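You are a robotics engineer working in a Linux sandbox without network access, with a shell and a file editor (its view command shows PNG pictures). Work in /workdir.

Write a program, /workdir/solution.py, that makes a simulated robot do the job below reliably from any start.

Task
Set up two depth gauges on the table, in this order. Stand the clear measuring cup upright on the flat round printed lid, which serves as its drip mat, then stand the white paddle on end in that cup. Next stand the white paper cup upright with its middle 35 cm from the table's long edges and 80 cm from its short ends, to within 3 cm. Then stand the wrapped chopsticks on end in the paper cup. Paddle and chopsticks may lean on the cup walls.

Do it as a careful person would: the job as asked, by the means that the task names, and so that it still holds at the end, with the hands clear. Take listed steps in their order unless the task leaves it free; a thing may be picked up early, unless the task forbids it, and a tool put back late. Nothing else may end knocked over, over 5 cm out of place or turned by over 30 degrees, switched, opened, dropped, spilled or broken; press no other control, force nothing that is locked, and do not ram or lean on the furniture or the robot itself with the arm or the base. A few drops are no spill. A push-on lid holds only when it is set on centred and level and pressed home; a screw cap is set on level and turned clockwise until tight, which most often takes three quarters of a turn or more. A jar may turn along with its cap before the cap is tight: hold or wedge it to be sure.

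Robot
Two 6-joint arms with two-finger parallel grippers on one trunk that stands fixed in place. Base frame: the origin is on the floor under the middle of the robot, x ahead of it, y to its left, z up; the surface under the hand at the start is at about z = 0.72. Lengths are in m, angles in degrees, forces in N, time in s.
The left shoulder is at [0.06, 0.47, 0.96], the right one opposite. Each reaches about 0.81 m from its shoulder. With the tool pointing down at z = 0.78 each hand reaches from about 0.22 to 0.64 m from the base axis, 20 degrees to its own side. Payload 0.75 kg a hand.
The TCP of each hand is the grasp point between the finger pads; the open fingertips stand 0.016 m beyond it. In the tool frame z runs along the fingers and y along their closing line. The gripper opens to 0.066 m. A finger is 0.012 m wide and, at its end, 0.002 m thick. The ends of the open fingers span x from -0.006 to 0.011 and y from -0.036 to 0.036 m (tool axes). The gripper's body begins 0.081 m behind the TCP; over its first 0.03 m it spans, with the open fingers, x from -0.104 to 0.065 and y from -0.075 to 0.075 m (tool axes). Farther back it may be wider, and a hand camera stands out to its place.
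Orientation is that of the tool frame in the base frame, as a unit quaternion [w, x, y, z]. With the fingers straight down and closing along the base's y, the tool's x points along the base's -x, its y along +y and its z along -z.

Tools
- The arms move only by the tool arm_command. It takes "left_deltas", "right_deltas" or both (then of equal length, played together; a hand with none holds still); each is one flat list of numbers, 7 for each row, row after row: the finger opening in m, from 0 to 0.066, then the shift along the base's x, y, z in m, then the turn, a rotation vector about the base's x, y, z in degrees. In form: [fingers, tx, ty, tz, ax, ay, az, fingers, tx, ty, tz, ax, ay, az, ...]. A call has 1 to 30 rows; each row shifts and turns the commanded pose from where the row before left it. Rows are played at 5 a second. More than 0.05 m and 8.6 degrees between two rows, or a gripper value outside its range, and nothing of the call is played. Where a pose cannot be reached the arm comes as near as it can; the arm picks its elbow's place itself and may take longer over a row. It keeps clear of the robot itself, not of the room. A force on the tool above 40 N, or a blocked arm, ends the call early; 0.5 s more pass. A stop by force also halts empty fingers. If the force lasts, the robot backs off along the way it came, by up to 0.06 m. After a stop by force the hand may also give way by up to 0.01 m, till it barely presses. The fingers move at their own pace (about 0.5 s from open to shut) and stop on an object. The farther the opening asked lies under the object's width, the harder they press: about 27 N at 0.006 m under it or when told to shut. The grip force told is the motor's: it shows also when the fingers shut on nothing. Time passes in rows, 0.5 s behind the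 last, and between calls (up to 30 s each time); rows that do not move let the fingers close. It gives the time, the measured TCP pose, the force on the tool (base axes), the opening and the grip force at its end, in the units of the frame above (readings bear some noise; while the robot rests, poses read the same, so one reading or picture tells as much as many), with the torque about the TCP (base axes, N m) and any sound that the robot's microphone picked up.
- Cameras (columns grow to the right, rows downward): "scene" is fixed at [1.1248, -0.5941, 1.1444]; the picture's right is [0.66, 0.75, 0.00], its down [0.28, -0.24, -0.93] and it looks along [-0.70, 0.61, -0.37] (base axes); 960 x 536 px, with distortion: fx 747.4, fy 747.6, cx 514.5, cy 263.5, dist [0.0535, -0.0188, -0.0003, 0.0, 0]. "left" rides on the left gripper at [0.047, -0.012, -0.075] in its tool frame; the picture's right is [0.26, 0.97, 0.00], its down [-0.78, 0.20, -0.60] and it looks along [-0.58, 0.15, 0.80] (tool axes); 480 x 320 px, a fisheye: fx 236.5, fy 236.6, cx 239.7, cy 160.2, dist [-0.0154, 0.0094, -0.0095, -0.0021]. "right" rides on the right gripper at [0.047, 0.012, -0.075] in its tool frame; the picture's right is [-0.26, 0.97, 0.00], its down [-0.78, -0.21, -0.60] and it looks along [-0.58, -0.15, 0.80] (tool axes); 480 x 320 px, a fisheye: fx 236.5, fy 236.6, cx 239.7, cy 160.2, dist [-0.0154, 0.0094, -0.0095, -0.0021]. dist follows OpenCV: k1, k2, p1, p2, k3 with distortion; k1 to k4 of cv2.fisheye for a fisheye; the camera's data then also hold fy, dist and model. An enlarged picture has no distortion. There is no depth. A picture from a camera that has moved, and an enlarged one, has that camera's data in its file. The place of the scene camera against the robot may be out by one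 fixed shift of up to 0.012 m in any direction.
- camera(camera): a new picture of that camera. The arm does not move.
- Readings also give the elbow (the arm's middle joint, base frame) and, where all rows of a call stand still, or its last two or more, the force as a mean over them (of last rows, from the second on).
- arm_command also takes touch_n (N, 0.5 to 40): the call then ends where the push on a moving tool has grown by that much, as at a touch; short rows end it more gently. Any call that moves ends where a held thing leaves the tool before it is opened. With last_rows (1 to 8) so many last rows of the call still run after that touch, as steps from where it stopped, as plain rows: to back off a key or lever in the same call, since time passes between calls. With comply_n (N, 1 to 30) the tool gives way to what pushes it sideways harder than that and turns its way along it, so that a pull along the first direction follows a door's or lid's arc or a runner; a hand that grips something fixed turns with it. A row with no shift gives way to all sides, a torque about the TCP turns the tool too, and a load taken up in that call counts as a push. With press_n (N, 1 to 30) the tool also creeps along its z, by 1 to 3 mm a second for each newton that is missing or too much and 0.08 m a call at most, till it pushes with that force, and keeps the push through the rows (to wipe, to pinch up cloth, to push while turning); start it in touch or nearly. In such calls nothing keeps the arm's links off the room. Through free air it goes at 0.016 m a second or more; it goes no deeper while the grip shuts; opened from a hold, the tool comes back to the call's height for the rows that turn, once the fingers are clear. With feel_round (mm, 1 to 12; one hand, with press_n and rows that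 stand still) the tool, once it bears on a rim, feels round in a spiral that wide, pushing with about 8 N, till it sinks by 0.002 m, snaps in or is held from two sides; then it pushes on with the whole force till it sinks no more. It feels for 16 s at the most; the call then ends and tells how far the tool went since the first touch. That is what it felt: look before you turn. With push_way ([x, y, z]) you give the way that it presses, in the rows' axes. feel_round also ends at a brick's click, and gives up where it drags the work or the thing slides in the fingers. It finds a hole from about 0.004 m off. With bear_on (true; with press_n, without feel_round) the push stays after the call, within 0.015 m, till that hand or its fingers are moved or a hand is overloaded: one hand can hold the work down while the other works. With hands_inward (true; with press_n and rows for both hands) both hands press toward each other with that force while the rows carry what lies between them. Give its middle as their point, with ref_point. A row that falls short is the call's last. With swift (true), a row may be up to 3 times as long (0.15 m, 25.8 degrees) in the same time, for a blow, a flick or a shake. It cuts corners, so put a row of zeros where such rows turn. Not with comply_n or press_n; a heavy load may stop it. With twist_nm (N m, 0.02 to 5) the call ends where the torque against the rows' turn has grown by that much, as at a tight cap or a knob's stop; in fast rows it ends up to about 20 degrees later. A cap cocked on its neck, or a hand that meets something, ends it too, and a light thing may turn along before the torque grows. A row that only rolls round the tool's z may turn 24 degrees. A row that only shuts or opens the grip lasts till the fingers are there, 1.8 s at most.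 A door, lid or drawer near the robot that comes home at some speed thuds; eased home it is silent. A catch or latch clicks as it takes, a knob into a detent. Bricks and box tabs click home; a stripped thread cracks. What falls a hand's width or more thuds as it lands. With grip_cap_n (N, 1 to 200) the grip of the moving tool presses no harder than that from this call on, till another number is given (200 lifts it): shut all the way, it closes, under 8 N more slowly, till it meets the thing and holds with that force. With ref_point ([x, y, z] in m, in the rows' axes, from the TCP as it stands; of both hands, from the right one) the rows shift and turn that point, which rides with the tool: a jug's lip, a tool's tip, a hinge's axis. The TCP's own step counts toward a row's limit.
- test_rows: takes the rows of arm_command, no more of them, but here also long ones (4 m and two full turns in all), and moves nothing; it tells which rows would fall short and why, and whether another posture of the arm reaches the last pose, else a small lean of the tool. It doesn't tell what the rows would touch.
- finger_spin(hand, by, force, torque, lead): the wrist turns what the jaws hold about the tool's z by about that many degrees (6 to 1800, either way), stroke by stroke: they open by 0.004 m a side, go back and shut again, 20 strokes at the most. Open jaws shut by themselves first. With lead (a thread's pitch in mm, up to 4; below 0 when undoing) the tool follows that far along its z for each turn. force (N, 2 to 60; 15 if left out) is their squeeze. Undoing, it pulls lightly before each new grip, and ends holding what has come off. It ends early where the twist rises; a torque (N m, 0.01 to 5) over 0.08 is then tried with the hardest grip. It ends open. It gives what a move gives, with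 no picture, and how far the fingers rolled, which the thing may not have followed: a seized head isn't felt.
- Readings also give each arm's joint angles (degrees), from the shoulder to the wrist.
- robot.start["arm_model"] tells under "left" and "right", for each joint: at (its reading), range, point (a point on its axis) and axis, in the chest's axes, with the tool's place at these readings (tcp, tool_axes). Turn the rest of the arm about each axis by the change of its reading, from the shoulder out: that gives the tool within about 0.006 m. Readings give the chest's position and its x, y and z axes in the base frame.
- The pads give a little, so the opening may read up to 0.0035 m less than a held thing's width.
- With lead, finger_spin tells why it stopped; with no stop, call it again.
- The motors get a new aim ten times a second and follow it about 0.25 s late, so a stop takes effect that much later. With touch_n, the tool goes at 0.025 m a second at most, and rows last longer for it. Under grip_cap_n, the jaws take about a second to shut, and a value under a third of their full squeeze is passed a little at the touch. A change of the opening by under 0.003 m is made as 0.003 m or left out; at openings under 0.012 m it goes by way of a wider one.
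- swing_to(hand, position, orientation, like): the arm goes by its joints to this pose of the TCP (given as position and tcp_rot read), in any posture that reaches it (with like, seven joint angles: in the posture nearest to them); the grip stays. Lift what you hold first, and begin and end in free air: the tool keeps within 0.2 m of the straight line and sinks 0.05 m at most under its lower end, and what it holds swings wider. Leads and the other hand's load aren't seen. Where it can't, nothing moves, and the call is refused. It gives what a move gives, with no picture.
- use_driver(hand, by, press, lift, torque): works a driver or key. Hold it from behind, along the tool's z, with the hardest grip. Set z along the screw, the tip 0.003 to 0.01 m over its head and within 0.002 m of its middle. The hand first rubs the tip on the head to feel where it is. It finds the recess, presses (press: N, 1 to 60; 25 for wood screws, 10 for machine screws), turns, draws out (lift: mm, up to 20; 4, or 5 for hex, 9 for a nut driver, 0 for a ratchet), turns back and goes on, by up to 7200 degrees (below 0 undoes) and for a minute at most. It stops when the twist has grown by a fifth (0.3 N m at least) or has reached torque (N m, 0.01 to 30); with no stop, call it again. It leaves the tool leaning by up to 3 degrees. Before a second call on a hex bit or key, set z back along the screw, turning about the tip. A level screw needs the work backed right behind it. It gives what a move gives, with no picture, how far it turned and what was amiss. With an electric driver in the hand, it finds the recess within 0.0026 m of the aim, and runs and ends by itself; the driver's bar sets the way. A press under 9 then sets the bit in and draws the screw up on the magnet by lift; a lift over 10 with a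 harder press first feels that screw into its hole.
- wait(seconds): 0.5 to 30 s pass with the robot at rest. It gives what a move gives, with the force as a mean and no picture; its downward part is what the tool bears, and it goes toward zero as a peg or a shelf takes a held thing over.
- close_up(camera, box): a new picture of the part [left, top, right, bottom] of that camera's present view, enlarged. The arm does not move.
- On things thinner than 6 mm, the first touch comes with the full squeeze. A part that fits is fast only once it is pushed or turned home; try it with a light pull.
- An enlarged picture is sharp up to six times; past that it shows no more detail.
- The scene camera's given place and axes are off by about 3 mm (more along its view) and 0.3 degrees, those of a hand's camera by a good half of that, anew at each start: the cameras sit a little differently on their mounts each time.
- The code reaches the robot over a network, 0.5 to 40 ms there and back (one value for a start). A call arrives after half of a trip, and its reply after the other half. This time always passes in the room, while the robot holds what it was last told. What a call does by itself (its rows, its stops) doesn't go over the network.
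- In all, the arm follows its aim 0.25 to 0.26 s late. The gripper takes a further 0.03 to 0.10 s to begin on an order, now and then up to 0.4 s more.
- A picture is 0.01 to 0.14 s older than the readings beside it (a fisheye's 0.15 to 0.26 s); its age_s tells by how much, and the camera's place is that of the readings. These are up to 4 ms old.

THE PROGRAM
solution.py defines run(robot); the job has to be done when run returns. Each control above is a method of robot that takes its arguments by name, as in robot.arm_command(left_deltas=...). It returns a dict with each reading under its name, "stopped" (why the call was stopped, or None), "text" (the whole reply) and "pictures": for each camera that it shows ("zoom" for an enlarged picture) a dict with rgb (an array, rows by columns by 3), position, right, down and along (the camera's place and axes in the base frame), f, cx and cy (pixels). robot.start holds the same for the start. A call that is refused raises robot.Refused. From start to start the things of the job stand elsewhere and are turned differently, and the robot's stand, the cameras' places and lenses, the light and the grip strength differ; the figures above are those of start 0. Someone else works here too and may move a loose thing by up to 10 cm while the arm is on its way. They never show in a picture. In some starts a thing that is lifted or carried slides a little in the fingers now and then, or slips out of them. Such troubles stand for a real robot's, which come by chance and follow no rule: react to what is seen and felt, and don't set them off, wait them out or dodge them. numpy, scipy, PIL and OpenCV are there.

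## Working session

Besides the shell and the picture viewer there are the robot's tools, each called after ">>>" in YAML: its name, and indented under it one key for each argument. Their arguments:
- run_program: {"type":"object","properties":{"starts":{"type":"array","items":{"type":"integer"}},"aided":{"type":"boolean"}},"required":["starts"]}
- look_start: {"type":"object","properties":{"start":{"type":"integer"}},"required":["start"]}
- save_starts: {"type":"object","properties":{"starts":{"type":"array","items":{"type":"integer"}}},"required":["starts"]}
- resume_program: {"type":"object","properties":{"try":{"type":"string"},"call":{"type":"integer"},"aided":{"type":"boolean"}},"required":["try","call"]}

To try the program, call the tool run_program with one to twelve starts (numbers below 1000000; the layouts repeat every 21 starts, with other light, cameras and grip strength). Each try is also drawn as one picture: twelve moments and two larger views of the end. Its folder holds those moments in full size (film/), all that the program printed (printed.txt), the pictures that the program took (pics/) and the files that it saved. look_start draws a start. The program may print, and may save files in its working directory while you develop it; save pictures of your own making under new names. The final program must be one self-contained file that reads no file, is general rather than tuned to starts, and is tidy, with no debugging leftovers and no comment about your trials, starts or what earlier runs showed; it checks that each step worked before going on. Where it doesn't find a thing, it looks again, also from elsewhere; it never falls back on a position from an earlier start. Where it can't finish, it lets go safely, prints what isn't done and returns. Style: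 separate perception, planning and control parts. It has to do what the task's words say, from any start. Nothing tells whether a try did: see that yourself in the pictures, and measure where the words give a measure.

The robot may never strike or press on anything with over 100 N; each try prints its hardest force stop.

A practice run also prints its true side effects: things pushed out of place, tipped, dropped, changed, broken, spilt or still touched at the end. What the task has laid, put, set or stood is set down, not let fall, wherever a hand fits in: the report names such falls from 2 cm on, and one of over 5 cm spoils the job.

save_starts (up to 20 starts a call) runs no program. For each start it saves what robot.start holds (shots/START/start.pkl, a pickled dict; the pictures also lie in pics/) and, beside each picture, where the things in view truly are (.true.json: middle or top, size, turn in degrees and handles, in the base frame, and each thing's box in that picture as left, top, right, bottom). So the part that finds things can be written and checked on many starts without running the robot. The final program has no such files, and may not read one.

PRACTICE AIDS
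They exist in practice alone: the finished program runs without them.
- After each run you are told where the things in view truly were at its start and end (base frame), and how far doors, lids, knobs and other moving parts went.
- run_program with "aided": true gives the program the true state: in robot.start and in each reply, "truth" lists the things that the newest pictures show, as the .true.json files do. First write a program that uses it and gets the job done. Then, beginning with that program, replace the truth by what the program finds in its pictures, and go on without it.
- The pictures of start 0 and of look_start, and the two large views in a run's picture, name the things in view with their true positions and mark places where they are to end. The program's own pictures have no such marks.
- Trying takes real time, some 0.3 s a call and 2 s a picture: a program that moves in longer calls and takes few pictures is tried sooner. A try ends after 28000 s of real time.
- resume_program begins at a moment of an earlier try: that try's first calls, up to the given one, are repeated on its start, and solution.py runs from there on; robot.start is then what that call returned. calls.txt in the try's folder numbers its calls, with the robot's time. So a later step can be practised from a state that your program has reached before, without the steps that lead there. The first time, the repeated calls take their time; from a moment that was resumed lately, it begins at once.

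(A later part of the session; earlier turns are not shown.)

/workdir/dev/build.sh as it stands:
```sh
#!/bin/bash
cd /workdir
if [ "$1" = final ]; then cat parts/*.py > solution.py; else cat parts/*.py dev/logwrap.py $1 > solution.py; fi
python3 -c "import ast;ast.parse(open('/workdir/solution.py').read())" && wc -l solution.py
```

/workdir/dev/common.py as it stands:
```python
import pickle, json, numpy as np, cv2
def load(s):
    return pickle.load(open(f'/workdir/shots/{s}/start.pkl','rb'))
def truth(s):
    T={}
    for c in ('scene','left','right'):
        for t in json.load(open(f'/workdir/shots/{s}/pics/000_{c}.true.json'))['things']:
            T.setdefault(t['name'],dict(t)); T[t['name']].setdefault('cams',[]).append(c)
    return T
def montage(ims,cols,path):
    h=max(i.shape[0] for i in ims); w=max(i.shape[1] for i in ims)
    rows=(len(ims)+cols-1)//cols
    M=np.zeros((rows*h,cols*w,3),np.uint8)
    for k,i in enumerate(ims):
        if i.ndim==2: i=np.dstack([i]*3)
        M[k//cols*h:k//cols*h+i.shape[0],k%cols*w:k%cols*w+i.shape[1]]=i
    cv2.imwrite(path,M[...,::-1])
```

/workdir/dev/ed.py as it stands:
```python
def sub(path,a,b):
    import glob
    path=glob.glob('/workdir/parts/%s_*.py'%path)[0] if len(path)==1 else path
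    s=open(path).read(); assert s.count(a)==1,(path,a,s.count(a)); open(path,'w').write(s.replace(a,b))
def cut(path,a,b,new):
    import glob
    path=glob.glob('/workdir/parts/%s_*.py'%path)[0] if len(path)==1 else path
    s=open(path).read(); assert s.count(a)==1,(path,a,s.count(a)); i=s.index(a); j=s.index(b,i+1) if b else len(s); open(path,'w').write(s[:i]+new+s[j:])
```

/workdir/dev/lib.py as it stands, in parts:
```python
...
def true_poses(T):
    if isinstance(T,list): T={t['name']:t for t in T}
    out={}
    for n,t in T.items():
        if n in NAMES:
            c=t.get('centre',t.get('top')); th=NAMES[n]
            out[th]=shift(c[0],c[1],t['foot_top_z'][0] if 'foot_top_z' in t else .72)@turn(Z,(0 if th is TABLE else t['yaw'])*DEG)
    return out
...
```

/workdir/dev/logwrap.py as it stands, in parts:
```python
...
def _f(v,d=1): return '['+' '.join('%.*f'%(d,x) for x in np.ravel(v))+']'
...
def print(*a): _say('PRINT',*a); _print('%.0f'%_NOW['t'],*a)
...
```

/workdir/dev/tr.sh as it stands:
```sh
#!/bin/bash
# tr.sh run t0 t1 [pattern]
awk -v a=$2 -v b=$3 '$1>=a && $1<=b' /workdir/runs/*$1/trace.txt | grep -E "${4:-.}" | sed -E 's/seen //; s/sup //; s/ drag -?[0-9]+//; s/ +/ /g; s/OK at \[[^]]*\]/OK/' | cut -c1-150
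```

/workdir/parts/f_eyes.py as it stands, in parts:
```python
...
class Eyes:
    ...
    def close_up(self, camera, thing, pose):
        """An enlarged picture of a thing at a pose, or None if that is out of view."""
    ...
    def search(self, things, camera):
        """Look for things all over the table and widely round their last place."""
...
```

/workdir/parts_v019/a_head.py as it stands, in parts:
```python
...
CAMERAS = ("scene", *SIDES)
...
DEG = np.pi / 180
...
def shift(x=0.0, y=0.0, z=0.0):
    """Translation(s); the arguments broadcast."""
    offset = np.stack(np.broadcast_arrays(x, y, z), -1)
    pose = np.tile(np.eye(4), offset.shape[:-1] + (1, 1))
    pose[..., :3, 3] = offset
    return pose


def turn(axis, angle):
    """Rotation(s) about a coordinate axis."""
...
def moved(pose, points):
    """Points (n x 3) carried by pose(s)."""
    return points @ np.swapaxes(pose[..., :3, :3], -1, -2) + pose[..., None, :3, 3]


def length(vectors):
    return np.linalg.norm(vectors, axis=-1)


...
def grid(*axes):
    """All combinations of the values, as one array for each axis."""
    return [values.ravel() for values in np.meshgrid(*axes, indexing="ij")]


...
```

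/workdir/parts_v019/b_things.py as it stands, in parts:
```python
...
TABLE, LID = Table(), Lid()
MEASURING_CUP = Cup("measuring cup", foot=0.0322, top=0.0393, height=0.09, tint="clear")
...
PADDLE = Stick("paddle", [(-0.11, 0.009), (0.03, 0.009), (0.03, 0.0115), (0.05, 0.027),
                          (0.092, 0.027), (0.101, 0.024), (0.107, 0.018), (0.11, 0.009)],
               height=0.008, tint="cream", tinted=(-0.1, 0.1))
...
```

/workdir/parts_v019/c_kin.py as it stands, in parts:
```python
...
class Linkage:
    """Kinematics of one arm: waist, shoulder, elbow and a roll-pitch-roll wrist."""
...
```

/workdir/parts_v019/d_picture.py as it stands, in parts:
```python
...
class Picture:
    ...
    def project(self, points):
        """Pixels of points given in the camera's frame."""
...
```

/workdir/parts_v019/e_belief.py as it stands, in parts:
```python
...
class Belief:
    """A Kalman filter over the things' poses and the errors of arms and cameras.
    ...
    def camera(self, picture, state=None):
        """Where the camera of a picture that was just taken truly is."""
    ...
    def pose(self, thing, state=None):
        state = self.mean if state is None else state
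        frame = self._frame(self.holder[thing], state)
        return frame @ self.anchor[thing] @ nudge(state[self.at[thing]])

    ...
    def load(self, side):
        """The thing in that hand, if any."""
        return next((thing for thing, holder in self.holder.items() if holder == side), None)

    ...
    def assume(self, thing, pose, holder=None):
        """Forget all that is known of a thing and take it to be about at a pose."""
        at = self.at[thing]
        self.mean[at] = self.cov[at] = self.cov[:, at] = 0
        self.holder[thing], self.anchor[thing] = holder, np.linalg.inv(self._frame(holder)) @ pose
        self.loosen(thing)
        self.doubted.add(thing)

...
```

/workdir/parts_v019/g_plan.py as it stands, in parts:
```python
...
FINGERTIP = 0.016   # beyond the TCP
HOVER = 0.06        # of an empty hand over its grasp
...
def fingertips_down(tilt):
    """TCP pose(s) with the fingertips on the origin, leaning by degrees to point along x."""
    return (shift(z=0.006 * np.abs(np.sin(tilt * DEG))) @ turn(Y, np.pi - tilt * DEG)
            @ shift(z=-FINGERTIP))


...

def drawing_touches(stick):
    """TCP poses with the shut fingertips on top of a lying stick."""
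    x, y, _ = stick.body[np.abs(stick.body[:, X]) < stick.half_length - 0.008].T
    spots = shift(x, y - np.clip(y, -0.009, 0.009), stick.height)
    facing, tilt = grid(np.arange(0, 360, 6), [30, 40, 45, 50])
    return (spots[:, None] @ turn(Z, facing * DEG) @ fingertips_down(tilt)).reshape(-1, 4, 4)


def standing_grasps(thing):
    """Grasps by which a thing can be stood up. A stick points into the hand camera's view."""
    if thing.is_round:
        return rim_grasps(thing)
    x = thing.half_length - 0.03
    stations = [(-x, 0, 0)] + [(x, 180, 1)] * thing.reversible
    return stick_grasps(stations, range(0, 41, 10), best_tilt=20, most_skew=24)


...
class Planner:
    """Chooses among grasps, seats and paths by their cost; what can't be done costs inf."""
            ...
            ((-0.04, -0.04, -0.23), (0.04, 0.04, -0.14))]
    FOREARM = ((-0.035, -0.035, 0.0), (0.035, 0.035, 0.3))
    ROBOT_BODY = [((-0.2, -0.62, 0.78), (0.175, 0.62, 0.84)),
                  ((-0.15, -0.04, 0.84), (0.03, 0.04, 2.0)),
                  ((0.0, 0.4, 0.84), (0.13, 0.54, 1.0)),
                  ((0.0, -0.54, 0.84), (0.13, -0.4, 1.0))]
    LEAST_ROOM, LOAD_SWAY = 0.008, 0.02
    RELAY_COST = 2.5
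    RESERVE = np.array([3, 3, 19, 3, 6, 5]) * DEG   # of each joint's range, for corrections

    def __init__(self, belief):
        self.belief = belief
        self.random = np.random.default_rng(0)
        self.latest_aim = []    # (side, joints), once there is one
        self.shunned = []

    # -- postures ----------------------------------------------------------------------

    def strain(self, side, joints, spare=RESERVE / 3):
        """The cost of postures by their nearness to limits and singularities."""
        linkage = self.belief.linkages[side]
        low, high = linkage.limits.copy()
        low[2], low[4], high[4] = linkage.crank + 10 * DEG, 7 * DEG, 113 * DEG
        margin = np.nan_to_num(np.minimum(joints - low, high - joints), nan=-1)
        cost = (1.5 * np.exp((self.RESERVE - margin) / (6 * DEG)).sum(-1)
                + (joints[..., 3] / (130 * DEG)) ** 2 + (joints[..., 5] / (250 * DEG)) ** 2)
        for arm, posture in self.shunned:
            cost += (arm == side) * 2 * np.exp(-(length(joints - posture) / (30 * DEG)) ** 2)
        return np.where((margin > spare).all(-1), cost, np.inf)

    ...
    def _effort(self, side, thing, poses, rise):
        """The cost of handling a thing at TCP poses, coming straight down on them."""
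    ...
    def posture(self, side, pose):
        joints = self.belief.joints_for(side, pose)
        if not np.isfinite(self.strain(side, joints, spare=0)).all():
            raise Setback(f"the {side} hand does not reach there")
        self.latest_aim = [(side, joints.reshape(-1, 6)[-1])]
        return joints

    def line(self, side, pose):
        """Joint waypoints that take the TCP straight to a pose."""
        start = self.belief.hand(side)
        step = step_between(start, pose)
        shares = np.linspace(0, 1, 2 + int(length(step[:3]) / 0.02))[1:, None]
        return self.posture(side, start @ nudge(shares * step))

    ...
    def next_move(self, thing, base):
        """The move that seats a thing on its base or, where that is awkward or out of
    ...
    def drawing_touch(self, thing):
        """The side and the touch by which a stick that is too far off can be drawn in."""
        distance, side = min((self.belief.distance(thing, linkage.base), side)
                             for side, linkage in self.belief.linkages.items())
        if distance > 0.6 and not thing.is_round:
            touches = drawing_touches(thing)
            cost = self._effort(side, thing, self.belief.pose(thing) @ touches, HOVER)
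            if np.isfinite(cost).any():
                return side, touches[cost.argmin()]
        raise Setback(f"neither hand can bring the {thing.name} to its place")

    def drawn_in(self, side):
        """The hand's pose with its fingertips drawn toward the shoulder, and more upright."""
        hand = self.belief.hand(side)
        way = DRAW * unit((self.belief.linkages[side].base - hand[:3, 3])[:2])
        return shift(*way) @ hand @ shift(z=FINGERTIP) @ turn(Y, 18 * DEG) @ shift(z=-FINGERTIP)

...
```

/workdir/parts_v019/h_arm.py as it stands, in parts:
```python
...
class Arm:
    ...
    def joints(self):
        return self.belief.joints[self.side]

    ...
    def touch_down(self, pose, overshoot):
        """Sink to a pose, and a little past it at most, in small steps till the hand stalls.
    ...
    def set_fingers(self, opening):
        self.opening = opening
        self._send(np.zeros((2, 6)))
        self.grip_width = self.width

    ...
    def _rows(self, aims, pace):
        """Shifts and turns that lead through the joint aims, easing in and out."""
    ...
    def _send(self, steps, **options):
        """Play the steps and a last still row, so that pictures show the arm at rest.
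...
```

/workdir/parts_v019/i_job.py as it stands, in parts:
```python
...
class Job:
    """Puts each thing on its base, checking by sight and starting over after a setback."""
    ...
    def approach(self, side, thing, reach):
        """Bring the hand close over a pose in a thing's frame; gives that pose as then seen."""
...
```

```bash
cd /workdir && grep -B3 -A3 '!!!' runs/022_start212/trace.txt | cut -c1-220; echo; dev/tr.sh 022_start219 90 135 | grep -v -E " fit[0-9]+ " | cut -c1-170 | head -40
```

```text
   1.8 #1 !!! stopped in row 4 (left hand): the force on the tool passed its limit at 40 N (the readings are from after the stop); the commanded pose is now the measured one None
   1.8 #1  move l to [0.360 0.400 1.000] q [-56 45 35 -0 100 -54] off [3.2 -386.3 -23.4] 47.5deg F [-21 29 -10] w 0.0660 drag 0
   5.8 #2  move l to [0.360 0.400 1.000] q [-13 -8 110 -1 78 37] off [-0.5 -1.9 1.9] 1.1deg F [15 -4 4] w 0.0660 drag 0
   5.8 #3    fit0 lw table  seen 0.47 sup 0.97 sur 5 tint 0.00 [-68 -87 -28 4 -1 -0] OK at [0.458 -0.110 0.720] err [7.9 -10.1 0.0] tilt 0.0/None sd [38 13]

 91.2 #56 move r to [0.687 -0.264 0.808] q [19 54 56 -7 41 20] off [-0.1 -1.7 2.7] 0.2deg F [-24 -7 2] w 0.0046
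 93.4 #58 fingers r 0.028 -> 0.0284 0.1
 95.9 #59 move r to [0.686 -0.265 0.870] q [19 51 50 -6 51 18] off [1.4 1.1 -4.3] 1.0deg F [-3 0 -9] w 0.0284
 97.2 #60 fingers r 0.066 -> 0.066 0.1
 97.2 #61 LOCATE
 97.2 #62 TODO ['paddle', 'paper cup', 'chopsticks']
 97.2 #62 PLAN right paddle -> measuring cup hold [-0.090 0.000 0.016] z [0.22 0.60 -0.77] skew [0 0 0] cost 4.0 0.3s
 97.2 #62 PICK
 104.1 #63 move r to [0.520 0.054 0.796] q [43 61 49 31 35 -47] off [-0.0 -3.3 1.8] 1.4deg F [0 2 4] w 0.0660
 107.6 #66 move r to [0.522 0.055 0.760] q [44 67 45 28 34 -46] off [-1.4 0.1 -0.5] 0.3deg F [-10 -10 5] w 0.0660
 110.7 #69 move r to [0.521 0.055 0.742] q [44 69 44 30 33 -49] off [-0.2 -2.4 0.5] 0.4deg F [-20 -18 8] w 0.0440
 112.0 #70 move r to [0.521 0.055 0.739] q [44 70 43 30 32 -48] off [1.6 -1.0 -0.6] 0.5deg F [-19 -18 8] w 0.0440
 112.0 #70 PRINT Setback: the right hand does not reach there.
 112.0 #70 FREE_HANDS
 113.1 #71 fingers r 0.044 -> 0.044 0.0
 115.6 #72 move r to [0.523 0.055 0.799] q [44 64 45 26 36 -43] off [-1.8 0.6 -7.7] 0.9deg F [23 22 -10] w 0.0440
 122.2 #73 move r to [0.320 -0.550 1.099] q [-17 -17 95 -0 99 -19] off [5.7 3.4 26.3] 2.0deg F [13 -3 7] w 0.0660
 122.2 #73 LOCATE
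 122.2 #74 TODO ['paddle', 'paper cup', 'chopsticks']
 122.2 #74 PLAN right paddle -> measuring cup hold [-0.090 0.000 0.016] z [0.34 0.54 -0.77] skew [8 0 9] cost 5.5 0.3s
 122.2 #74 PICK
 130.1 #75 move r to [0.519 0.056 0.795] q [47 61 52 13 27 -22] off [-7.0 -2.3 -18.5] 1.3deg F [-17 -20 6] w 0.0660
 133.0 #78 move r to [0.519 0.056 0.760] q [47 64 50 16 25 -25] off [1.5 -1.1 -0.8] 0.4deg F [-18 -17 7] w 0.0660
```

```bash
cd /workdir/dev && cat vf.py | head -20; cat t_plan.py; python3 - <<'EOF'
from vf import *
st=pickle.load(open('../shots/0/start.pkl','rb'))
L=Linkage(st,'left'); print(L.upper,L.fore,L.tool,L.crank/DEG,L.limits/DEG,L.base)
EOF
grep -h "truly, at the end" -r ../runs/015_start123 2>/dev/null | head -1; grep END ../runs/015_start123/trace.txt
```

```text
# view fits: vf.py run i j k ... ; red = expected, green = fitted; prefix e to show edges
from lib import *
import sys
BY={t.name:t for t in (TABLE,*THINGS)}
def open_run(run):
    d=glob.glob(f'/workdir/runs/{run}')[0]
    return pickle.load(open(d+'/log.pkl','rb')),pickle.load(open(d+'/fits.pkl','rb'))
_W={}
def white_of(log,c):
    k=(id(log),len(log),c)
    if k not in _W:
        d=dict(log[0][2]['pictures'][c]); d['rgb']=cv2.imdecode(d['rgb'],1); _W[k]=Picture(c,d).table_colour()
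    return _W[k]
def pic_of(log,f):
    d=dict(list(log[f['n']][2]['pictures'].values())[0]); d['rgb']=cv2.imdecode(d['rgb'],1); return Picture(f['cam'],d,white_of(log,f['cam']),f['finest'])
def fitsize(p,W=640,H=430): return min(W/p.size[0],H/p.size[1])
if __name__=='__main__':
    ims=[]
    for a in sys.argv[1:]:
        if 'start' in a: log,F=open_run(a); continue
# planner + controller against a perfect kinematic robot, perception replaced by truth
from lib import *
import lib,sys,time
class Fake:
    class Refused(Exception): pass
    def __init__(s,st):
        s.start=st; s.L={k:Linkage(st,k) for k in SIDES}; s.T={k:s.L[k].tcp(s.L[k].read(st)) for k in SIDES}; s.w={k:.066 for k in SIDES}; s.t=0
    def arm_command(s,**kw):
        r={'stopped':None}
        for k in SIDES:
            for row in np.reshape(kw.get(k+'_deltas',[]),(-1,7)):
                assert length(row[1:4])<.05 and length(row[4:])<8.6,row
                s.T[k][:3,3]+=row[1:4]; s.T[k][:3,:3]=Rotation.from_rotvec(row[4:]*DEG).as_matrix()@s.T[k][:3,:3]; s.w[k]=max(row[0],.015); s.t+=.2
            q=np.zeros(7); q[Linkage.USED]=s.L[k].solve(s.T[k])*s.L[k].signs/DEG
            r.update({k+'_joint angles':q,k+'_position':s.T[k][:3,3].copy(),k+'_gripper_width':s.w[k],k+'_contact_force':[0,0,0]})
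        s.t+=.5
        return r
Arm.PLAY=np.zeros(6)
Eyes.look=lambda s,t,c:s.belief.doubted.clear() or []
Eyes.overview=lambda s,c:None
Job.survey=lambda s:0
Cup.grip_widths=(0,1)
Arm.touch_down=lambda s,pose,overshoot=0:s.glide(pose)
nm=Planner.next_move; bm=Planner._best_move; rt=Planner.route; bs=Planner.best_seat
def _bm(P,*a):
    m=bm(P,*a); costs.append(m.cost); return m
def _nm(P,th,base):
    global out; costs.clear(); t=time.time(); m=nm(P,th,base); T=P.belief.pose(th)@m.reach
    out+=' | %s %s%s %s t%.0f'%(m.side[0],th.name[:3],'R' if m.seats.base is not base or len(m.seats.poses)==100 else '','/'.join('%.1f'%c for c in costs),np.arccos(-T[2,2])/DEG)
    sk=length(step_between(m.hold,m.reach)[3:])/DEG
    if sk>1: out+=' sk%.0f'%sk
    return m
def _rt(P,side,pose):
    global worst,high
    w=rt(P,side,pose); W=np.vstack([P.belief.joints[side],w]); S=np.vstack([np.linspace(a,b,30) for a,b in zip(W,W[1:])])
    worst=min(worst,P.room(side,S).min()); ld=P.belief.load(side)
    if ld: high.append(int(1000*(moved(P.belief.hand(side,S)@np.linalg.inv(P.belief.grasp(ld)),ld.body)[...,2].min(1).max()-.72)))
    return w
Planner.next_move=_nm; Planner._best_move=_bm; Planner.route=_rt; costs=[]
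jit=float(sys.argv[3]) if len(sys.argv)>3 else 0
for s in range(int(sys.argv[1]),int(sys.argv[2])):
    st=load(s%21); R=Fake(st); J=Job(R); out='%2d'%s; worst=1; high=[]; t=time.time(); rng=np.random.default_rng(s)
    P=true_poses(truth(s%21 if s%21!=1 else 22))
    if jit:
        th=THINGS[rng.integers(5)]
        while 1:
            a=rng.uniform(0,7); p=shift(jit*np.cos(a),jit*np.sin(a))@P[th]@turn(Z,rng.uniform(-.5,.5)); pts=moved(p,th.body)
            if min(length(p[:2,3]-[.06,y]) for y in (.47,-.47))<.7 and pts[:,0].min()>P[TABLE][0,3]-.34 and pts[:,0].min()>.19 and all(length(pts[:,None,:2]-moved(P[o],o.body)[:,:2]).min()>.03 and length(p[:2,3]-P[o][:2,3])>.08 for o in THINGS if o is not th) and (th is not LID or length(p[:2,3]-P[TABLE][:2,3])>.11): break
        P[th]=p; out+=' '+th.name[:3]+str(np.round(p[:2,3]*100))+'%.0f'%(heading(p[:,0])/DEG)
    J.belief.anchor[TABLE]=P.pop(TABLE)
    for th,p in P.items(): J.belief.assume(th,p)
    for k in SIDES:
        with suppress(Setback): J.overlook(k)
    J.run()
    print(out,'| room %.0f'%(worst*1000),high,'T %.0f cpu %.0f'%(R.t,time.time()-t),flush=True)
0.3058604910739535 0.2999942832788652 0.19982667489602085 11.237374165815659 [[-175.0 -104.0    2.0 -175.0 -105.0 -175.0]
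 [ 175.0   70.0  178.0  175.0  126.0  175.0]] [ 0.1  0.5  1.0]
  93.0 #63 END table at [0.501 0.007 0.720] err [0.6 6.6 0.0] tilt 0.0/None
  93.0 #63 END paper cup at [0.339 -0.361 0.775] err [6.1 10.9 1.8] tilt 0.0/0
  93.0 #63 END lid at [0.687 -0.289 0.723] err [3.3 7.5 1.4] tilt 0.0/0
  93.0 #63 END measuring cup at [0.689 -0.296 0.771] err [1.9 4.5 1.0] tilt 0.0/0
  93.0 #63 END paddle at [0.754 0.165 0.721] yaw 93 elev 0.0 err [2.2 -0.5 -2.9] tilt 0.0/0
  93.0 #63 END chopsticks at [0.427 0.120 0.720] yaw 163 elev 0.0 err [2.0 1.7 -1.5] tilt 0.0/0
```

```bash
cd /workdir/dev && cat moves.py; timeout 500 python3 moves.py 2>&1 | tail -30
```

```text
# list true motions of things over calls (aided runs)
from vf import *
log,F=open_run('*'+sys.argv[1]); last={}; t=0
a,b=(float(x) for x in sys.argv[2:4]) if len(sys.argv)>2 else (0,1e9)
for i,(n,kw,r) in enumerate(log):
    t=r.get('t',t)
    for x in r.get('truth',[]):
        if x['name'] in NAMES and 'centre' in x:
            c=np.array(x['centre']); o=last.get(x['name'])
            if o is not None and length(c-o[0])>.0015 and a<=t<=b: print('%.0f #%d(since #%d)'%(t,i,o[1]),x['name'][-10:],x['centre'],'d',np.round((c-o[0])*1000).astype(int),'tilt',x.get('tilt'),'yaw',x.get('yaw'))
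            last[x['name']]=(c,i)
Traceback (most recent call last):
  File "/workdir/dev/moves.py", line 3, in <module>
    log,F=open_run('*'+sys.argv[1]); last={}; t=0
                       ~~~~~~~~^^^
IndexError: list index out of range
```

```bash
cd /workdir/dev && cat > jumps.py <<'EOF'
import re,glob,numpy as np
for d in sorted(glob.glob('../runs/*/trace.txt')):
    last={}; held=None; th=None
    for l in open(d):
        m=re.match(r' *([\d.]+) #(\d+) +(.*)',l)
        if not m: continue
        if m[3].startswith('PLAN') and 'none' not in m[3]: th=m[3].split()[2][:5]
        if re.match(r'fingers . 0 ->',m[3]): held=th; last.pop(th,None)
        if m[3].startswith('TODO') and held: last.pop(held,None); held=None
        e=re.search(r'fit\d+ .. (\w+) .*OK at \[(.*?)\]',m[3])
        if e:
            k=e[1][:5]; c=np.float64(e[2].split())
            r=lambda c:min(np.hypot(c[0]-.06,c[1]-y) for y in(.47,-.47))
            if k!='table' and k!=held and k in last and np.linalg.norm(c-last[k])>.04: print(d[8:-10],m[1],k,last[k][:2],c[:2],'d %.3f r %.3f -> %.3f'%(np.linalg.norm(c-last[k]),r(last[k]),r(c)))
            last[k]=c
EOF
python3 jumps.py
```

```text
009_start103 236.6 chops [0.273 0.151] [0.31  0.196] d 0.058 r 0.384 -> 0.371
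010_start104 306.7 paddl [ 0.656 -0.189] [ 0.695 -0.197] d 0.042 r 0.659 -> 0.691
010_start107 271.5 paper [ 0.452 -0.103] [ 0.441 -0.008] d 0.096 r 0.537 -> 0.599
010_start107 453.2 lid [ 0.479 -0.282] [ 0.583 -0.188] d 0.140 r 0.459 -> 0.594
010_start111 278.9 paddl [ 0.564 -0.196] [ 0.607 -0.175] d 0.050 r 0.574 -> 0.621
011_start108 91.3 paddl [0.547 0.148] [0.578 0.222] d 0.080 r 0.584 -> 0.574
015_start123 86.0 paddl [0.68  0.213] [0.721 0.182] d 0.051 r 0.671 -> 0.721
016_start123 41.8 measu [ 0.687 -0.467] [ 0.614 -0.517] d 0.088 r 0.627 -> 0.556
017_start112 95.0 paddl [0.724 0.244] [0.673 0.344] d 0.112 r 0.701 -> 0.626
017_start123 62.2 paddl [0.68  0.215] [0.739 0.192] d 0.063 r 0.670 -> 0.734
017_start123 109.4 paddl [0.739 0.193] [0.661 0.217] d 0.082 r 0.733 -> 0.652
018_start112 92.5 paddl [0.701 0.241] [0.611 0.285] d 0.100 r 0.681 -> 0.581
018_start113 97.5 paddl [0.616 0.088] [0.533 0.134] d 0.095 r 0.675 -> 0.580
019_start127 43.2 measu [ 0.768 -0.475] [ 0.736 -0.409] d 0.074 r 0.708 -> 0.679
019_start129 41.1 measu [ 0.59  -0.466] [ 0.554 -0.423] d 0.056 r 0.530 -> 0.496
019_start131 39.0 measu [ 0.48  -0.299] [ 0.389 -0.259] d 0.099 r 0.453 -> 0.391
019_start139 42.9 measu [ 0.747 -0.295] [ 0.725 -0.357] d 0.066 r 0.709 -> 0.675
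020_start205 70.5 measu [ 0.583 -0.342] [ 0.52  -0.413] d 0.095 r 0.538 -> 0.464
020_start207 74.7 measu [ 0.667 -0.494] [ 0.654 -0.559] d 0.066 r 0.607 -> 0.601
022_start214 140.1 paper [ 0.339 -0.309] [ 0.348 -0.4  ] d 0.091 r 0.322 -> 0.296
022_start217 86.3 paddl [0.697 0.244] [0.773 0.229] d 0.077 r 0.676 -> 0.753
```

```bash
cd /workdir && cat > /tmp/e2.py <<'EOF'
import sys; sys.path.insert(0,'/workdir/dev')
from ed import *
cut('g','def drawing_touches(stick):','def standing_grasps','''def drawing_touches(stick, shoulder):
    """TCP poses with the shut fingertips on a lying stick, just inside its nearest edge."""
    spots = stick.border - 0.007 * np.cross(stick.tangents, [0, 0, 1]) + [0, 0, stick.height]
    spots = spots[KDTree(stick.border[:, :2]).query(spots[:, :2])[0] > 0.005]
    spots = spots[np.argsort(length(spots - shoulder))[:12]]
    facing, tilt = grid(np.arange(0, 360, 4), [30, 40, 45, 48, 51])
    fingers = turn(Z, facing * DEG) @ fingertips_down(tilt)
    return (shift(*spots.T)[:, None] @ fingers).reshape(-1, 4, 4)


''')
sub('g','''            touches = drawing_touches(thing)
            cost = self._effort(side, thing, self.belief.pose(thing) @ touches, HOVER)
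''','''            pose, shoulder = self.belief.pose(thing), self.belief.linkages[side].base
            touches = drawing_touches(thing, moved(np.linalg.inv(pose), shoulder))
            cost = self._effort(side, thing, pose @ touches, HOVER)
''')
sub('g','''    RESERVE = np.array([3, 3, 19, 3, 6, 5]) * DEG   # of each joint's range, for corrections
''','''    # Of each joint's range, this much is better kept for corrections, and this much must be.
    RESERVE = np.array([3, 5, 19, 3, 6, 5]) * DEG
    SPARE = np.array([1, 2, 6, 1, 2, 2]) * DEG
    ELBOW_AID = 2 * DEG     # past the shoulder's limit, the elbow can lower the hand instead
''')
sub('g','def strain(self, side, joints, spare=RESERVE / 3):','def strain(self, side, joints, spare=SPARE):')
sub('g','''        low[2], low[4], high[4] = linkage.crank + 10 * DEG, 7 * DEG, 113 * DEG
''','''        low[2], low[4], high[4] = linkage.crank + 10 * DEG, 7 * DEG, 113 * DEG
        high[1] += self.ELBOW_AID
''')
sub('g','''        self.latest_aim = [(side, joints.reshape(-1, 6)[-1])]
        return joints
''','''        self.latest_aim = [(side, joints.reshape(-1, 6)[-1])]
        excess = np.maximum(joints[..., 1:2] - self.belief.linkages[side].limits[1, 1], 0)
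        return joints + excess * [0, -1, 1.7, 0, 0, 0]
''')
EOF
python3 /tmp/e2.py && dev/build.sh && cd dev && cat > t_far.py <<'EOF'
from lib import *
st=load(7); B=Belief(st); P=true_poses(truth(7)); B.anchor[TABLE]=P.pop(TABLE)
for th,p in P.items(): B.assume(th,p)
PL=Planner(B)
for r in (.72,.74,.755,.77,.785):
    o=''
    for yaw in range(0,360,20):
        B.assume(PADDLE,shift(.06+r*np.cos(-.35),.47+r*np.sin(-.35),.72)@turn(Z,yaw*DEG-.35))
        if PL.next_move(PADDLE,MEASURING_CUP): o+='G'; continue
        try: PL.drawing_touch(PADDLE); o+='d'
        except Setback: o+='-'
    print(r,o,flush=True)
B.assume(PADDLE,P[PADDLE])
for r in (.74,.75,.755,.76,.765,.77):
    B.assume(MEASURING_CUP,shift(.06+r,-.47,.72)); m=PL.next_move(MEASURING_CUP,LID); print(r,m and round(m.cost,1))
EOF
python3 t_far.py
```

```text
1763 solution.py
0.72 GGGGddGGGGGGGddGGG
0.74 GGGGdddddddddddGGG
0.755 GGGG-ddddddddd-GGG
0.77 GGGd--ddddddd--dGG
0.785 GGGd--ddddddd--dGG
0.74 6.4
0.75 9.6
0.755 10.2
0.76 10.6
0.765 None
0.77 None
```

>>> resume_program:
  try: "022_start217"
  call: 57
  aided: true

```text
start 217: the program crashed; ended at 86 s after 0 calls; force stops 0; side effects: none; picture: runs/023_start217/film.png
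truly, at the start (base frame, m): measuring cup middle [0.651, -0.198, 0.765], turned 114.0 degrees; moulded cup lid middle [0.473, -0.207, 0.722], turned 97.0 degrees; mixing paddle middle [0.7, 0.246, 0.724], turned 49.0 degrees; beaker top [0.651, -0.198, 0.724], turned 114.0 degrees; paper cup middle [0.327, -0.308, 0.773], turned -175.0 degrees; wrapped chopsticks middle [0.448, 0.303, 0.722], turned 39.0 degrees; line cup top [0.327, -0.308, 0.724], turned -175.0 degrees; soup spoon middle [0.544, -0.55, 0.726], turned 180.0 degrees
truly, at the end (base frame, m): measuring cup middle [0.474, -0.206, 0.77], turned 73.0 degrees; moulded cup lid middle [0.473, -0.207, 0.722], turned 97.0 degrees; mixing paddle middle [0.776, 0.229, 0.724], turned 50.0 degrees; beaker top [0.474, -0.206, 0.729], turned 73.0 degrees; paper cup middle [0.327, -0.308, 0.773], turned -175.0 degrees; first drawing table top [0.6, -0.05, 0.72], turned -180.0 degrees; wrapped chopsticks middle [0.448, 0.303, 0.722], turned 39.0 degrees; line cup top [0.327, -0.308, 0.724], turned -175.0 degrees; soup spoon middle [0.544, -0.55, 0.726], turned 180.0 degrees
86 Traceback (most recent call last):
  File "solution.py", line 1756, in run
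    try: _run(_Rec(robot))
         ~~~~^^^^^^^^^^^^^
  File "solution.py", line 1681, in run
    Job(robot).run()
    ~~~^^^^^^^
  File "solution.py", line 1717, in g
    t=_time.process_time(); r=f(*a,**k); _NOW['dt']=_time.process_time()-t
                              ~^^^^^^^^
  File "solution.py", line 1450, in __init__
    self.belief = Belief(robot.start)
                  ~~~~~~^^^^^^^^^^^^^
  File "solution.py", line 583, in __init__
    self.scene = Picture("scene", start["pictures"]["scene"])
                                  ~~~~~~~~~~~~~~~~~^^^^^^^^^
KeyError: 'scene'

Traceback (most recent call last):
  File "solution.py", line 1759, in run
    B=_NOW['job'].belief
      ~~~~^^^^^^^
KeyError: 'job'
```

```bash
cd /workdir && ls dev; for f in dev/*res*.py dev/*shim*; do [ -f $f ] && echo $f && cat $f; done
```

```text
a.png
an1.py
an2.py
an3.py
an4.py
an5.py
an6.py
an7.py
an8.py
an9.py
b.png
bench.py
build.sh
common.py
deck.py
e1.py
e2.py
e3.py
ed.py
exp1.py
exp2.py
exp3.py
exp4.py
exp5.py
geo.py
health.py
jumps.py
kin.py
lag.py
lay.py
lib.py
logwrap.py
m0.png
m1.png
m2.png
m3.png
moves.py
o1.txt
o2.txt
replay.py
solution_021.py
t_cal.py
t_far.py
t_lay.py
t_plan.py
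t_refit.py
t_scan.py
t_table.py
t_table2.py
t_tint.py
t_white.py
tr.sh
vb.py
vf.py
```

```bash
cd /workdir && python3 - <<'EOF'
import pickle,numpy as np,json
st=pickle.load(open('/workdir/runs/022_start217/log.pkl','rb'))[0][2]
am=json.dumps(st['arm_model'],default=lambda a:np.asarray(a).tolist())
open('/workdir/dev/resume_shim.py','w').write('''
_run2=run
def run(robot):
    s=dict(robot.wait(seconds=0.5)); s.setdefault('arm_model',robot.start.get('arm_model',%s))
    s['pictures']={c:robot.camera(camera=c)['pictures'][c] for c in CAMERAS}
    robot.start=s
    _run2(robot)
'''%am)
EOF
dev/build.sh dev/resume_shim.py
```

```text
1770 solution.py
```

>>> resume_program:
  try: "022_start217"
  call: 57
  aided: true

```text
start 217: the program crashed; ended at 87 s after 1 calls; force stops 0; side effects: none; picture: runs/024_start217/film.png
truly, at the start (base frame, m): measuring cup middle [0.651, -0.198, 0.765], turned 114.0 degrees; moulded cup lid middle [0.473, -0.207, 0.722], turned 97.0 degrees; mixing paddle middle [0.7, 0.246, 0.724], turned 49.0 degrees; beaker top [0.651, -0.198, 0.724], turned 114.0 degrees; paper cup middle [0.327, -0.308, 0.773], turned -175.0 degrees; wrapped chopsticks middle [0.448, 0.303, 0.722], turned 39.0 degrees; line cup top [0.327, -0.308, 0.724], turned -175.0 degrees; soup spoon middle [0.544, -0.55, 0.726], turned 180.0 degrees
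truly, at the end (base frame, m): measuring cup middle [0.474, -0.206, 0.77], turned 73.0 degrees; moulded cup lid middle [0.473, -0.207, 0.722], turned 97.0 degrees; mixing paddle middle [0.776, 0.229, 0.724], turned 50.0 degrees; beaker top [0.474, -0.206, 0.729], turned 73.0 degrees; paper cup middle [0.327, -0.308, 0.773], turned -175.0 degrees; first drawing table top [0.6, -0.05, 0.72], turned -180.0 degrees; wrapped chopsticks middle [0.448, 0.303, 0.722], turned 39.0 degrees; line cup top [0.327, -0.308, 0.724], turned -175.0 degrees; soup spoon middle [0.544, -0.55, 0.726], turned 180.0 degrees
:
  File "<frozen runpy>", line 203, in _run_module_as_main
  File "<frozen runpy>", line 88, in _run_code
  File "solution.py", line 1767, in run
    s=dict(robot.wait(seconds=0.5)); s.setdefault('arm_model',robot.start.get('arm_model',{"left": {"at": [46.12, 30.28, 0.0, 71.29, 0.04, 79.31, 46.05], "range": [[-175.0, 175.0], [-104.0, 70.0], [0.0, 0.0], [2.0, 178.0], [-175.0, 175.0], [-105.0, 126.0], [-175.0, 175.0]], "point": [[0.06, 0.47, -0.0481], [0.06, 0.47, 0.0], [0.06, 0.47, 0.0], [0.2005, 0.3239, 0.229], [0.3363, 0.1826, 0.1889], [0.4042, 0.112, 0.1689], [0.403, 0.1131, 0.0641]], "axis": [[0.0, 0.0, -1.0], [0.7208, 0.6931, 0.0], [0.0, 0.0, 0.0], [0.7208, 0.6931, 0.0], [-0.679, 0.7062, 0.2005], [0.7208, 0.6932, -0.0006], [0.011, -0.0106, 0.9999]], "slides": [false, false, false, false, false, false, false], "tcp": [0.4021, 0.1141, -0.0308], "tool_axes": [[-0.9999, 0.0003, 0.0103], [0.0004, 0.9999, 0.0106], [-0.0103, 0.0106, -0.9999]]}, "right": {"at": [31.84, 10.07, 0.0, 95.7, -0.03, 74.95, 31.7], "range": [[-175.0, 175.0], [-104.0, 70.0], [0.0, 0.0], [2.0, 178.0], [-175.0, 175.0], [-105.0, 126.0], [-175.0, 175.0]], "point": [[0.06, -0.47, -0.048], [0.06, -0.47, 0.0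], [0.06, -0.47, 0.0], [0.1544, -0.4114, 0.285], [0.3179, -0.3099, 0.2306], [0.3996, -0.2591, 0.2034], [0.3986, -0.2599, 0.0987]], "axis": [[0.0, 0.0, 1.0], [-0.5275, 0.8496, 0.0], [0.0, 0.0, 0.0], [-0.5275, 0.8496, 0.0], [0.8176, 0.5076, -0.2718], [-0.5276, 0.8495, -0.0006], [-0.0104, -0.0071, -0.9999]], "slides": [false, false, false, false, false, false, false], "tcp": [0.3976, -0.2605, 0.0037], "tool_axes": [[-1.0, -0.0018, 0.0096], [-0.0018, 1.0, -0.0071], [-0.0096, -0.0071, -0.9999]]}}))
                                                                                                                                                                                                                                                                                                                                                                                                                                                                                                                                                                                                                                                     ^^^^^
NameError: name 'false' is not defined. Did you mean: 'False'?
```

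```bash
cd /workdir && sed -i 's/false/False/g' dev/resume_shim.py && dev/build.sh dev/resume_shim.py
```

```text
1770 solution.py
```

>>> resume_program:
  try: "022_start217"
  call: 57
  aided: true

```text
start 217: the program ran to its end; ended at 238 s after 89 calls; force stops 0; side effects: none; picture: runs/025_start217/film.png
truly, at the start (base frame, m): measuring cup middle [0.651, -0.198, 0.765], turned 114.0 degrees; moulded cup lid middle [0.473, -0.207, 0.722], turned 97.0 degrees; mixing paddle middle [0.7, 0.246, 0.724], turned 49.0 degrees; beaker top [0.651, -0.198, 0.724], turned 114.0 degrees; paper cup middle [0.327, -0.308, 0.773], turned -175.0 degrees; wrapped chopsticks middle [0.448, 0.303, 0.722], turned 39.0 degrees; line cup top [0.327, -0.308, 0.724], turned -175.0 degrees; soup spoon middle [0.544, -0.55, 0.726], turned 180.0 degrees
truly, at the end (base frame, m): measuring cup middle [0.474, -0.206, 0.77], turned 73.0 degrees; moulded cup lid middle [0.473, -0.207, 0.722], turned 97.0 degrees; mixing paddle middle [0.782, 0.225, 0.724], turned 54.0 degrees; beaker top [0.474, -0.206, 0.729], turned 73.0 degrees; paper cup middle [0.327, -0.308, 0.773], turned -175.0 degrees; first drawing table top [0.6, -0.05, 0.72], turned -180.0 degrees; wrapped chopsticks middle [0.448, 0.303, 0.722], turned 39.0 degrees; line cup top [0.327, -0.308, 0.724], turned -175.0 degrees; soup spoon middle [0.544, -0.55, 0.726], turned 180.0 degrees
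232 Setback: neither hand can bring the paddle to its place.
232 Setback: neither hand can bring the paddle to its place.
232 Setback: neither hand can bring the paddle to its place.
232 Setback: neither hand can bring the paddle to its place.
232 Setback: neither hand can bring the paddle to its place.
232 Setback: neither hand can bring the paddle to its place.
232 Not done: the paddle on end in the measuring cup.
232 Not done: the paper cup upright in the middle of the table.
232 Not done: the chopsticks on end in the paper cup.
```

```bash
cd /workdir && dev/tr.sh 025_start217 110 231 | grep -v -E "fit[0-9]+ .. (table|paper|lid|measur|chopst)" | grep -v "sw paddle" | cut -c1-160 | head -60
```

```text
 119.9 #19 move l to [0.697 0.152 0.803] q [-26 62 51 -1 25 -2] off [-7.8 4.8 -18.3] 1.4deg F [-20 11 6] w 0.0661
 119.9 #20 fit12 lw paddle 0.98 0.94 sur 1 tint 1.00 [8 6 -1 -0 -0 -0] OK yaw 50 elev 0.0 err [1.1 0.8 -1.0] tilt 0.0/0
 122.9 #22 move l to [0.697 0.159 0.768] q [-25 65 48 -4 23 1] off [-0.9 -1.3 -0.8] 0.5deg F [-22 9 6] w 0.0661
 122.9 #23 fit15 lw paddle 1.00 0.92 sur 0 tint 1.00 [0 0 -0 -0 -0 -0] OK yaw 50 elev 0.0 err [1.1 0.8 -1.0] tilt 0.0/0
 125.9 #25 fingers l 0 -> 0.0 25.3
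 127.4 #26 move l to [0.697 0.159 0.750] q [-25 67 48 -3 20 -0] off [-0.9 1.2 0.3] 0.2deg F [-17 8 6] w 0.0000
 128.8 #27 move l to [0.697 0.159 0.747] q [-25 68 47 -3 21 0] off [-0.1 0.4 -0.6] 0.2deg F [-25 11 6] w 0.0000
 130.1 #28 move l to [0.697 0.159 0.743] q [-25 68 47 -4 21 1] off [1.1 -0.4 3.0] 0.2deg F [-19 8 8] w 0.0000
 131.4 #29 move l to [0.697 0.159 0.743] q [-25 68 47 -3 20 1] off [1.7 -0.6 3.1] 0.9deg F [-4 1 5] w 0.0000
 137.9 #31 move l to [0.631 0.191 0.739] q [-25 56 68 -4 24 1] off [0.0 0.0 0.0] 0.0deg F [22 -11 7] w 0.0000
 139.8 #32 move l to [0.631 0.191 0.774] q [-25 54 70 -3 29 0] off [-18.6 9.6 -35.1] 5.2deg F [13 -5 -7] w 0.0000
 142.0 #33 move l to [0.631 0.191 0.774] q [-25 53 68 -4 28 1] off [-1.6 0.4 -6.6] 0.6deg F [-0 1 -7] w 0.0000
 142.0 #33 FREE_HANDS
 143.3 #34 fingers l 0.028 -> 0.028 0.1
 145.9 #35 move l to [0.631 0.192 0.828] q [-25 47 67 -3 35 1] off [0.3 -0.8 -2.7] 0.5deg F [-0 1 -10] w 0.0280
 151.1 #36 move l to [0.320 0.550 1.100] q [17 -15 94 -3 100 16] off [6.8 -4.0 20.6] 1.8deg F [12 2 6] w 0.0661
 151.1 #36 LOCATE
 151.1 #37 TODO ['paddle', 'paper cup', 'chopsticks']
 151.1 #37 PLAN none
 151.1 #37 DRAW_IN
 157.7 #38 move l to [0.698 0.159 0.803] q [-25 62 51 -3 24 -0] off [-6.0 1.3 -17.8] 1.3deg F [-19 9 6] w 0.0661
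 157.7 #39 fit23 lw paddle 1.00 0.85 sur 0 tint 0.67 [-0 -0 -0 0 0 1] OK yaw 50 elev 0.0 err [0.2 1.4 -1.0] tilt 0.0/0
 160.5 #41 move l to [0.698 0.158 0.768] q [-25 65 49 -2 22 -0] off [-1.8 0.8 -0.6] 0.6deg F [-21 10 8] w 0.0661
 160.5 #42 fit26 lw paddle 1.00 0.93 sur 0 tint 1.00 [0 -0 -0 -0 -0 0] OK yaw 50 elev 0.0 err [0.3 1.6 -1.0] tilt 0.0/0
 163.1 #44 fingers l 0 -> 0.0 25.9
 164.6 #45 move l to [0.698 0.158 0.750] q [-25 68 47 -2 21 -1] off [-1.2 0.9 -0.9] 0.3deg F [-22 10 8] w 0.0000
 166.0 #46 move l to [0.698 0.158 0.746] q [-25 69 46 -2 21 -1] off [0.8 -0.7 1.7] 0.4deg F [-25 12 7] w 0.0000
 167.3 #47 move l to [0.698 0.158 0.744] q [-25 69 47 -2 21 -1] off [-0.8 0.2 -1.1] 0.3deg F [7 -2 3] w 0.0000
 168.7 #48 move l to [0.698 0.158 0.740] q [-25 69 46 -2 21 -1] off [-0.3 0.3 1.9] 0.4deg F [-22 11 9] w 0.0000
 170.0 #49 move l to [0.698 0.158 0.739] q [-25 69 46 -2 21 -1] off [0.9 -0.9 1.8] 0.2deg F [-12 5 8] w 0.0000
 176.5 #51 move l to [0.630 0.191 0.739] q [-25 57 67 -3 26 1] off [0.0 0.0 0.0] 0.0deg F [22 -11 7] w 0.0000
 178.4 #52 move l to [0.630 0.191 0.774] q [-25 54 70 -3 30 0] off [-18.3 9.3 -35.2] 4.8deg F [18 -7 -9] w 0.0000
 180.4 #53 move l to [0.630 0.191 0.774] q [-25 53 68 -3 29 0] off [-1.6 1.0 -6.6] 0.7deg F [0 0 -8] w 0.0000
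 180.4 #53 FREE_HANDS
 181.7 #54 fingers l 0.028 -> 0.028 0.1
 184.2 #55 move l to [0.629 0.191 0.828] q [-25 48 66 -3 37 0] off [2.4 -0.0 -0.4] 0.5deg F [-1 0 -8] w 0.0280
 189.5 #56 move l to [0.320 0.550 1.100] q [17 -15 94 -3 100 16] off [4.6 -1.0 20.6] 1.8deg F [12 2 6] w 0.0661
 189.5 #56 LOCATE
 189.5 #57 TODO ['paddle', 'paper cup', 'chopsticks']
 189.5 #57 PLAN none
 189.5 #57 DRAW_IN
 196.4 #58 move l to [0.705 0.155 0.802] q [-23 63 52 -33 19 36] off [-4.9 0.3 -18.0] 1.2deg F [-19 6 8] w 0.0661
 196.4 #59 fit34 lw paddle 1.00 0.97 sur 0 tint 1.00 [0 1 -0 -0 -0 -0] OK yaw 53 elev 0.0 err [0.8 2.7 -1.2] tilt 0.0/0
 199.2 #61 move l to [0.704 0.156 0.766] q [-22 66 50 -38 17 41] off [-1.0 0.3 0.5] 0.2deg F [-18 5 9] w 0.0661
 199.2 #62 fit37 lw paddle 0.99 0.95 sur 0 tint 1.00 [-1 -0 0 -0 -0 -0] OK yaw 53 elev 0.0 err [1.0 2.4 -1.1] tilt 0.0/0
 201.9 #64 fingers l 0 -> 0.0 24.8
 203.5 #65 move l to [0.705 0.156 0.749] q [-23 68 50 -40 15 44] off [-1.7 0.6 -0.9] 0.2deg F [-16 4 10] w 0.0000
 204.9 #66 move l to [0.705 0.156 0.745] q [-23 69 49 -40 16 44] off [-0.8 -0.5 -0.6] 0.1deg F [-16 2 8] w 0.0000
 206.3 #67 move l to [0.705 0.156 0.741] q [-23 70 47 -40 16 43] off [0.5 -1.2 1.2] 0.3deg F [-18 4 10] w 0.0000
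 207.6 #68 move l to [0.704 0.156 0.739] q [-22 70 48 -41 16 45] off [0.7 -0.3 0.4] 0.6deg F [4 -1 5] w 0.0000
 209.3 #69 move l to [0.703 0.157 0.737] q [-22 70 48 -40 16 44] off [1.6 1.4 0.4] 0.6deg F [18 -5 -8] w 0.0000
 210.7 #70 move l to [0.701 0.157 0.734] q [-22 70 49 -41 15 45] off [1.7 0.6 3.0] 0.5deg F [18 -5 -10] w 0.0000
 217.2 #72 move l to [0.638 0.192 0.739] q [-23 56 71 -23 17 29] off [0.0 0.0 0.0] 0.0deg F [22 -9 8] w 0.0000
 219.1 #73 move l to [0.638 0.192 0.774] q [-23 54 74 -20 21 26] off [-19.8 7.8 -35.1] 4.3deg F [17 -7 -7] w 0.0000
 221.2 #74 move l to [0.638 0.192 0.774] q [-23 53 72 -20 21 25] off [-5.4 1.9 -13.4] 1.7deg F [0 -1 -8] w 0.0000
 222.8 #75 move l to [0.638 0.192 0.774] q [-23 52 71 -20 21 26] off [2.2 -1.2 0.7] 0.4deg F [-2 0 -9] w 0.0000
 222.8 #75 FREE_HANDS
 224.2 #76 fingers l 0.028 -> 0.028 0.0
 226.7 #77 move l to [0.640 0.191 0.836] q [-23 46 70 -15 28 20] off [0.8 0.0 -3.2] 0.5deg F [-1 0 -9] w 0.0280
```

```bash
cd /workdir && cat dev/resume_shim.py > dev/exp6.py && cat >> dev/exp6.py <<'EOF'

def _draw(self, thing):
    side, touch = self.planner.drawing_touch(thing)
    arm, pose = self.arms[side], self.approach(side, thing, touch)
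    ims=[]
    def snap(tag):
        tip=(arm.pose@shift(z=FINGERTIP))[:3,3]; row=[]
        for cam,half in (('scene',40),(side,45)):
            lens=self.eyes.lenses[cam]
            eye=self.belief.camera(self.belief.scene) if cam=='scene' else arm.pose@self.eyes.mounts[side]
            u,v=lens.project(moved(np.linalg.inv(eye),tip[None]))[0]
            z=self.eyes.robot.close_up(camera=cam,box=[int(u-half),int(v-half*.75),int(u+half),int(v+half*.75)])['pictures']['zoom']
            row.append(cv2.resize(np.asarray(z['rgb']),(320,240)))
        ims.append(np.vstack(row)); print(tag,_f(tip,4),_f(moved(np.linalg.inv(self.belief.pose(thing)),tip[None])*1000),_NOW['truth'][thing]['centre'],_NOW['truth'][thing].get('yaw'),arm.upthrust)
    arm.set_fingers(0)
    arm.touch_down(pose, overshoot=0.007); snap('touch')
    steps = arm._rows(np.vstack([arm.joints, self.planner.line(side, self.planner.drawn_in(side))]), arm.SLOW)
    for part in (np.zeros((4,6)),steps[:3],steps[3:6]):
        arm._send(part, press_n=3, push_way=[0, 0, -1]); snap('part')
    cv2.imwrite('wipe.png',np.hstack(ims)[...,::-1]); raise KeyError
Job.draw_in=_draw
EOF
dev/build.sh dev/exp6.py
```

```text
1791 solution.py
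```

>>> resume_program:
  try: "022_start217"
  call: 57
  aided: true

```text
start 217: the program ran to its end; ended at 142 s after 47 calls; force stops 0; side effects: none; picture: runs/026_start217/film.png
truly, at the start (base frame, m): measuring cup middle [0.651, -0.198, 0.765], turned 114.0 degrees; moulded cup lid middle [0.473, -0.207, 0.722], turned 97.0 degrees; mixing paddle middle [0.7, 0.246, 0.724], turned 49.0 degrees; beaker top [0.651, -0.198, 0.724], turned 114.0 degrees; paper cup middle [0.327, -0.308, 0.773], turned -175.0 degrees; wrapped chopsticks middle [0.448, 0.303, 0.722], turned 39.0 degrees; line cup top [0.327, -0.308, 0.724], turned -175.0 degrees; soup spoon middle [0.544, -0.55, 0.726], turned 180.0 degrees
truly, at the end (base frame, m): measuring cup middle [0.474, -0.206, 0.77], turned 73.0 degrees; moulded cup lid middle [0.473, -0.207, 0.722], turned 97.0 degrees; mixing paddle middle [0.778, 0.228, 0.724], turned 51.0 degrees; beaker top [0.474, -0.206, 0.729], turned 73.0 degrees; paper cup middle [0.327, -0.308, 0.773], turned -175.0 degrees; first drawing table top [0.6, -0.05, 0.72], turned -180.0 degrees; wrapped chopsticks middle [0.448, 0.303, 0.722], turned 39.0 degrees; line cup top [0.327, -0.308, 0.724], turned -175.0 degrees; soup spoon middle [0.544, -0.55, 0.726], turned 180.0 degrees
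137 touch [0.7084 0.1550 0.7336] [-101.8 4.1 14.7] [0.777, 0.229, 0.724] 50.0 -3.6
139 part [0.7101 0.1544 0.7344] [-101.1 2.4 15.5] [0.777, 0.228, 0.724] 50.0 9.6
141 part [0.7043 0.1577 0.7272] [-102.4 8.9 8.3] [0.778, 0.228, 0.724] 51.0 -1.9
142 part [0.6946 0.1625 0.7269] [-104.9 19.5 8.0] [0.778, 0.228, 0.724] 51.0 2.2
142 Traceback (most recent call last):
  File "solution.py", line 1756, in run
    try: _run(_Rec(robot))
         ~~~~^^^^^^^^^^^^^
  File "solution.py", line 1681, in run
    Job(robot).run()
    ~~~~~~~~~~~~~~^^
  File "solution.py", line 1464, in run
    self.attempt(self.to_do[0])
    ~~~~~~~~~~~~^^^^^^^^^^^^^^^
  File "solution.py", line 1482, in attempt
    self.draw_in(thing)
    ~~~~~~~~~~~~^^^^^^^
  File "solution.py", line 1790, in _draw
    cv2.imwrite('wipe.png',np.hstack(ims)[...,::-1]); raise KeyError
                                                      ^^^^^^^^^^^^^^
KeyError
```

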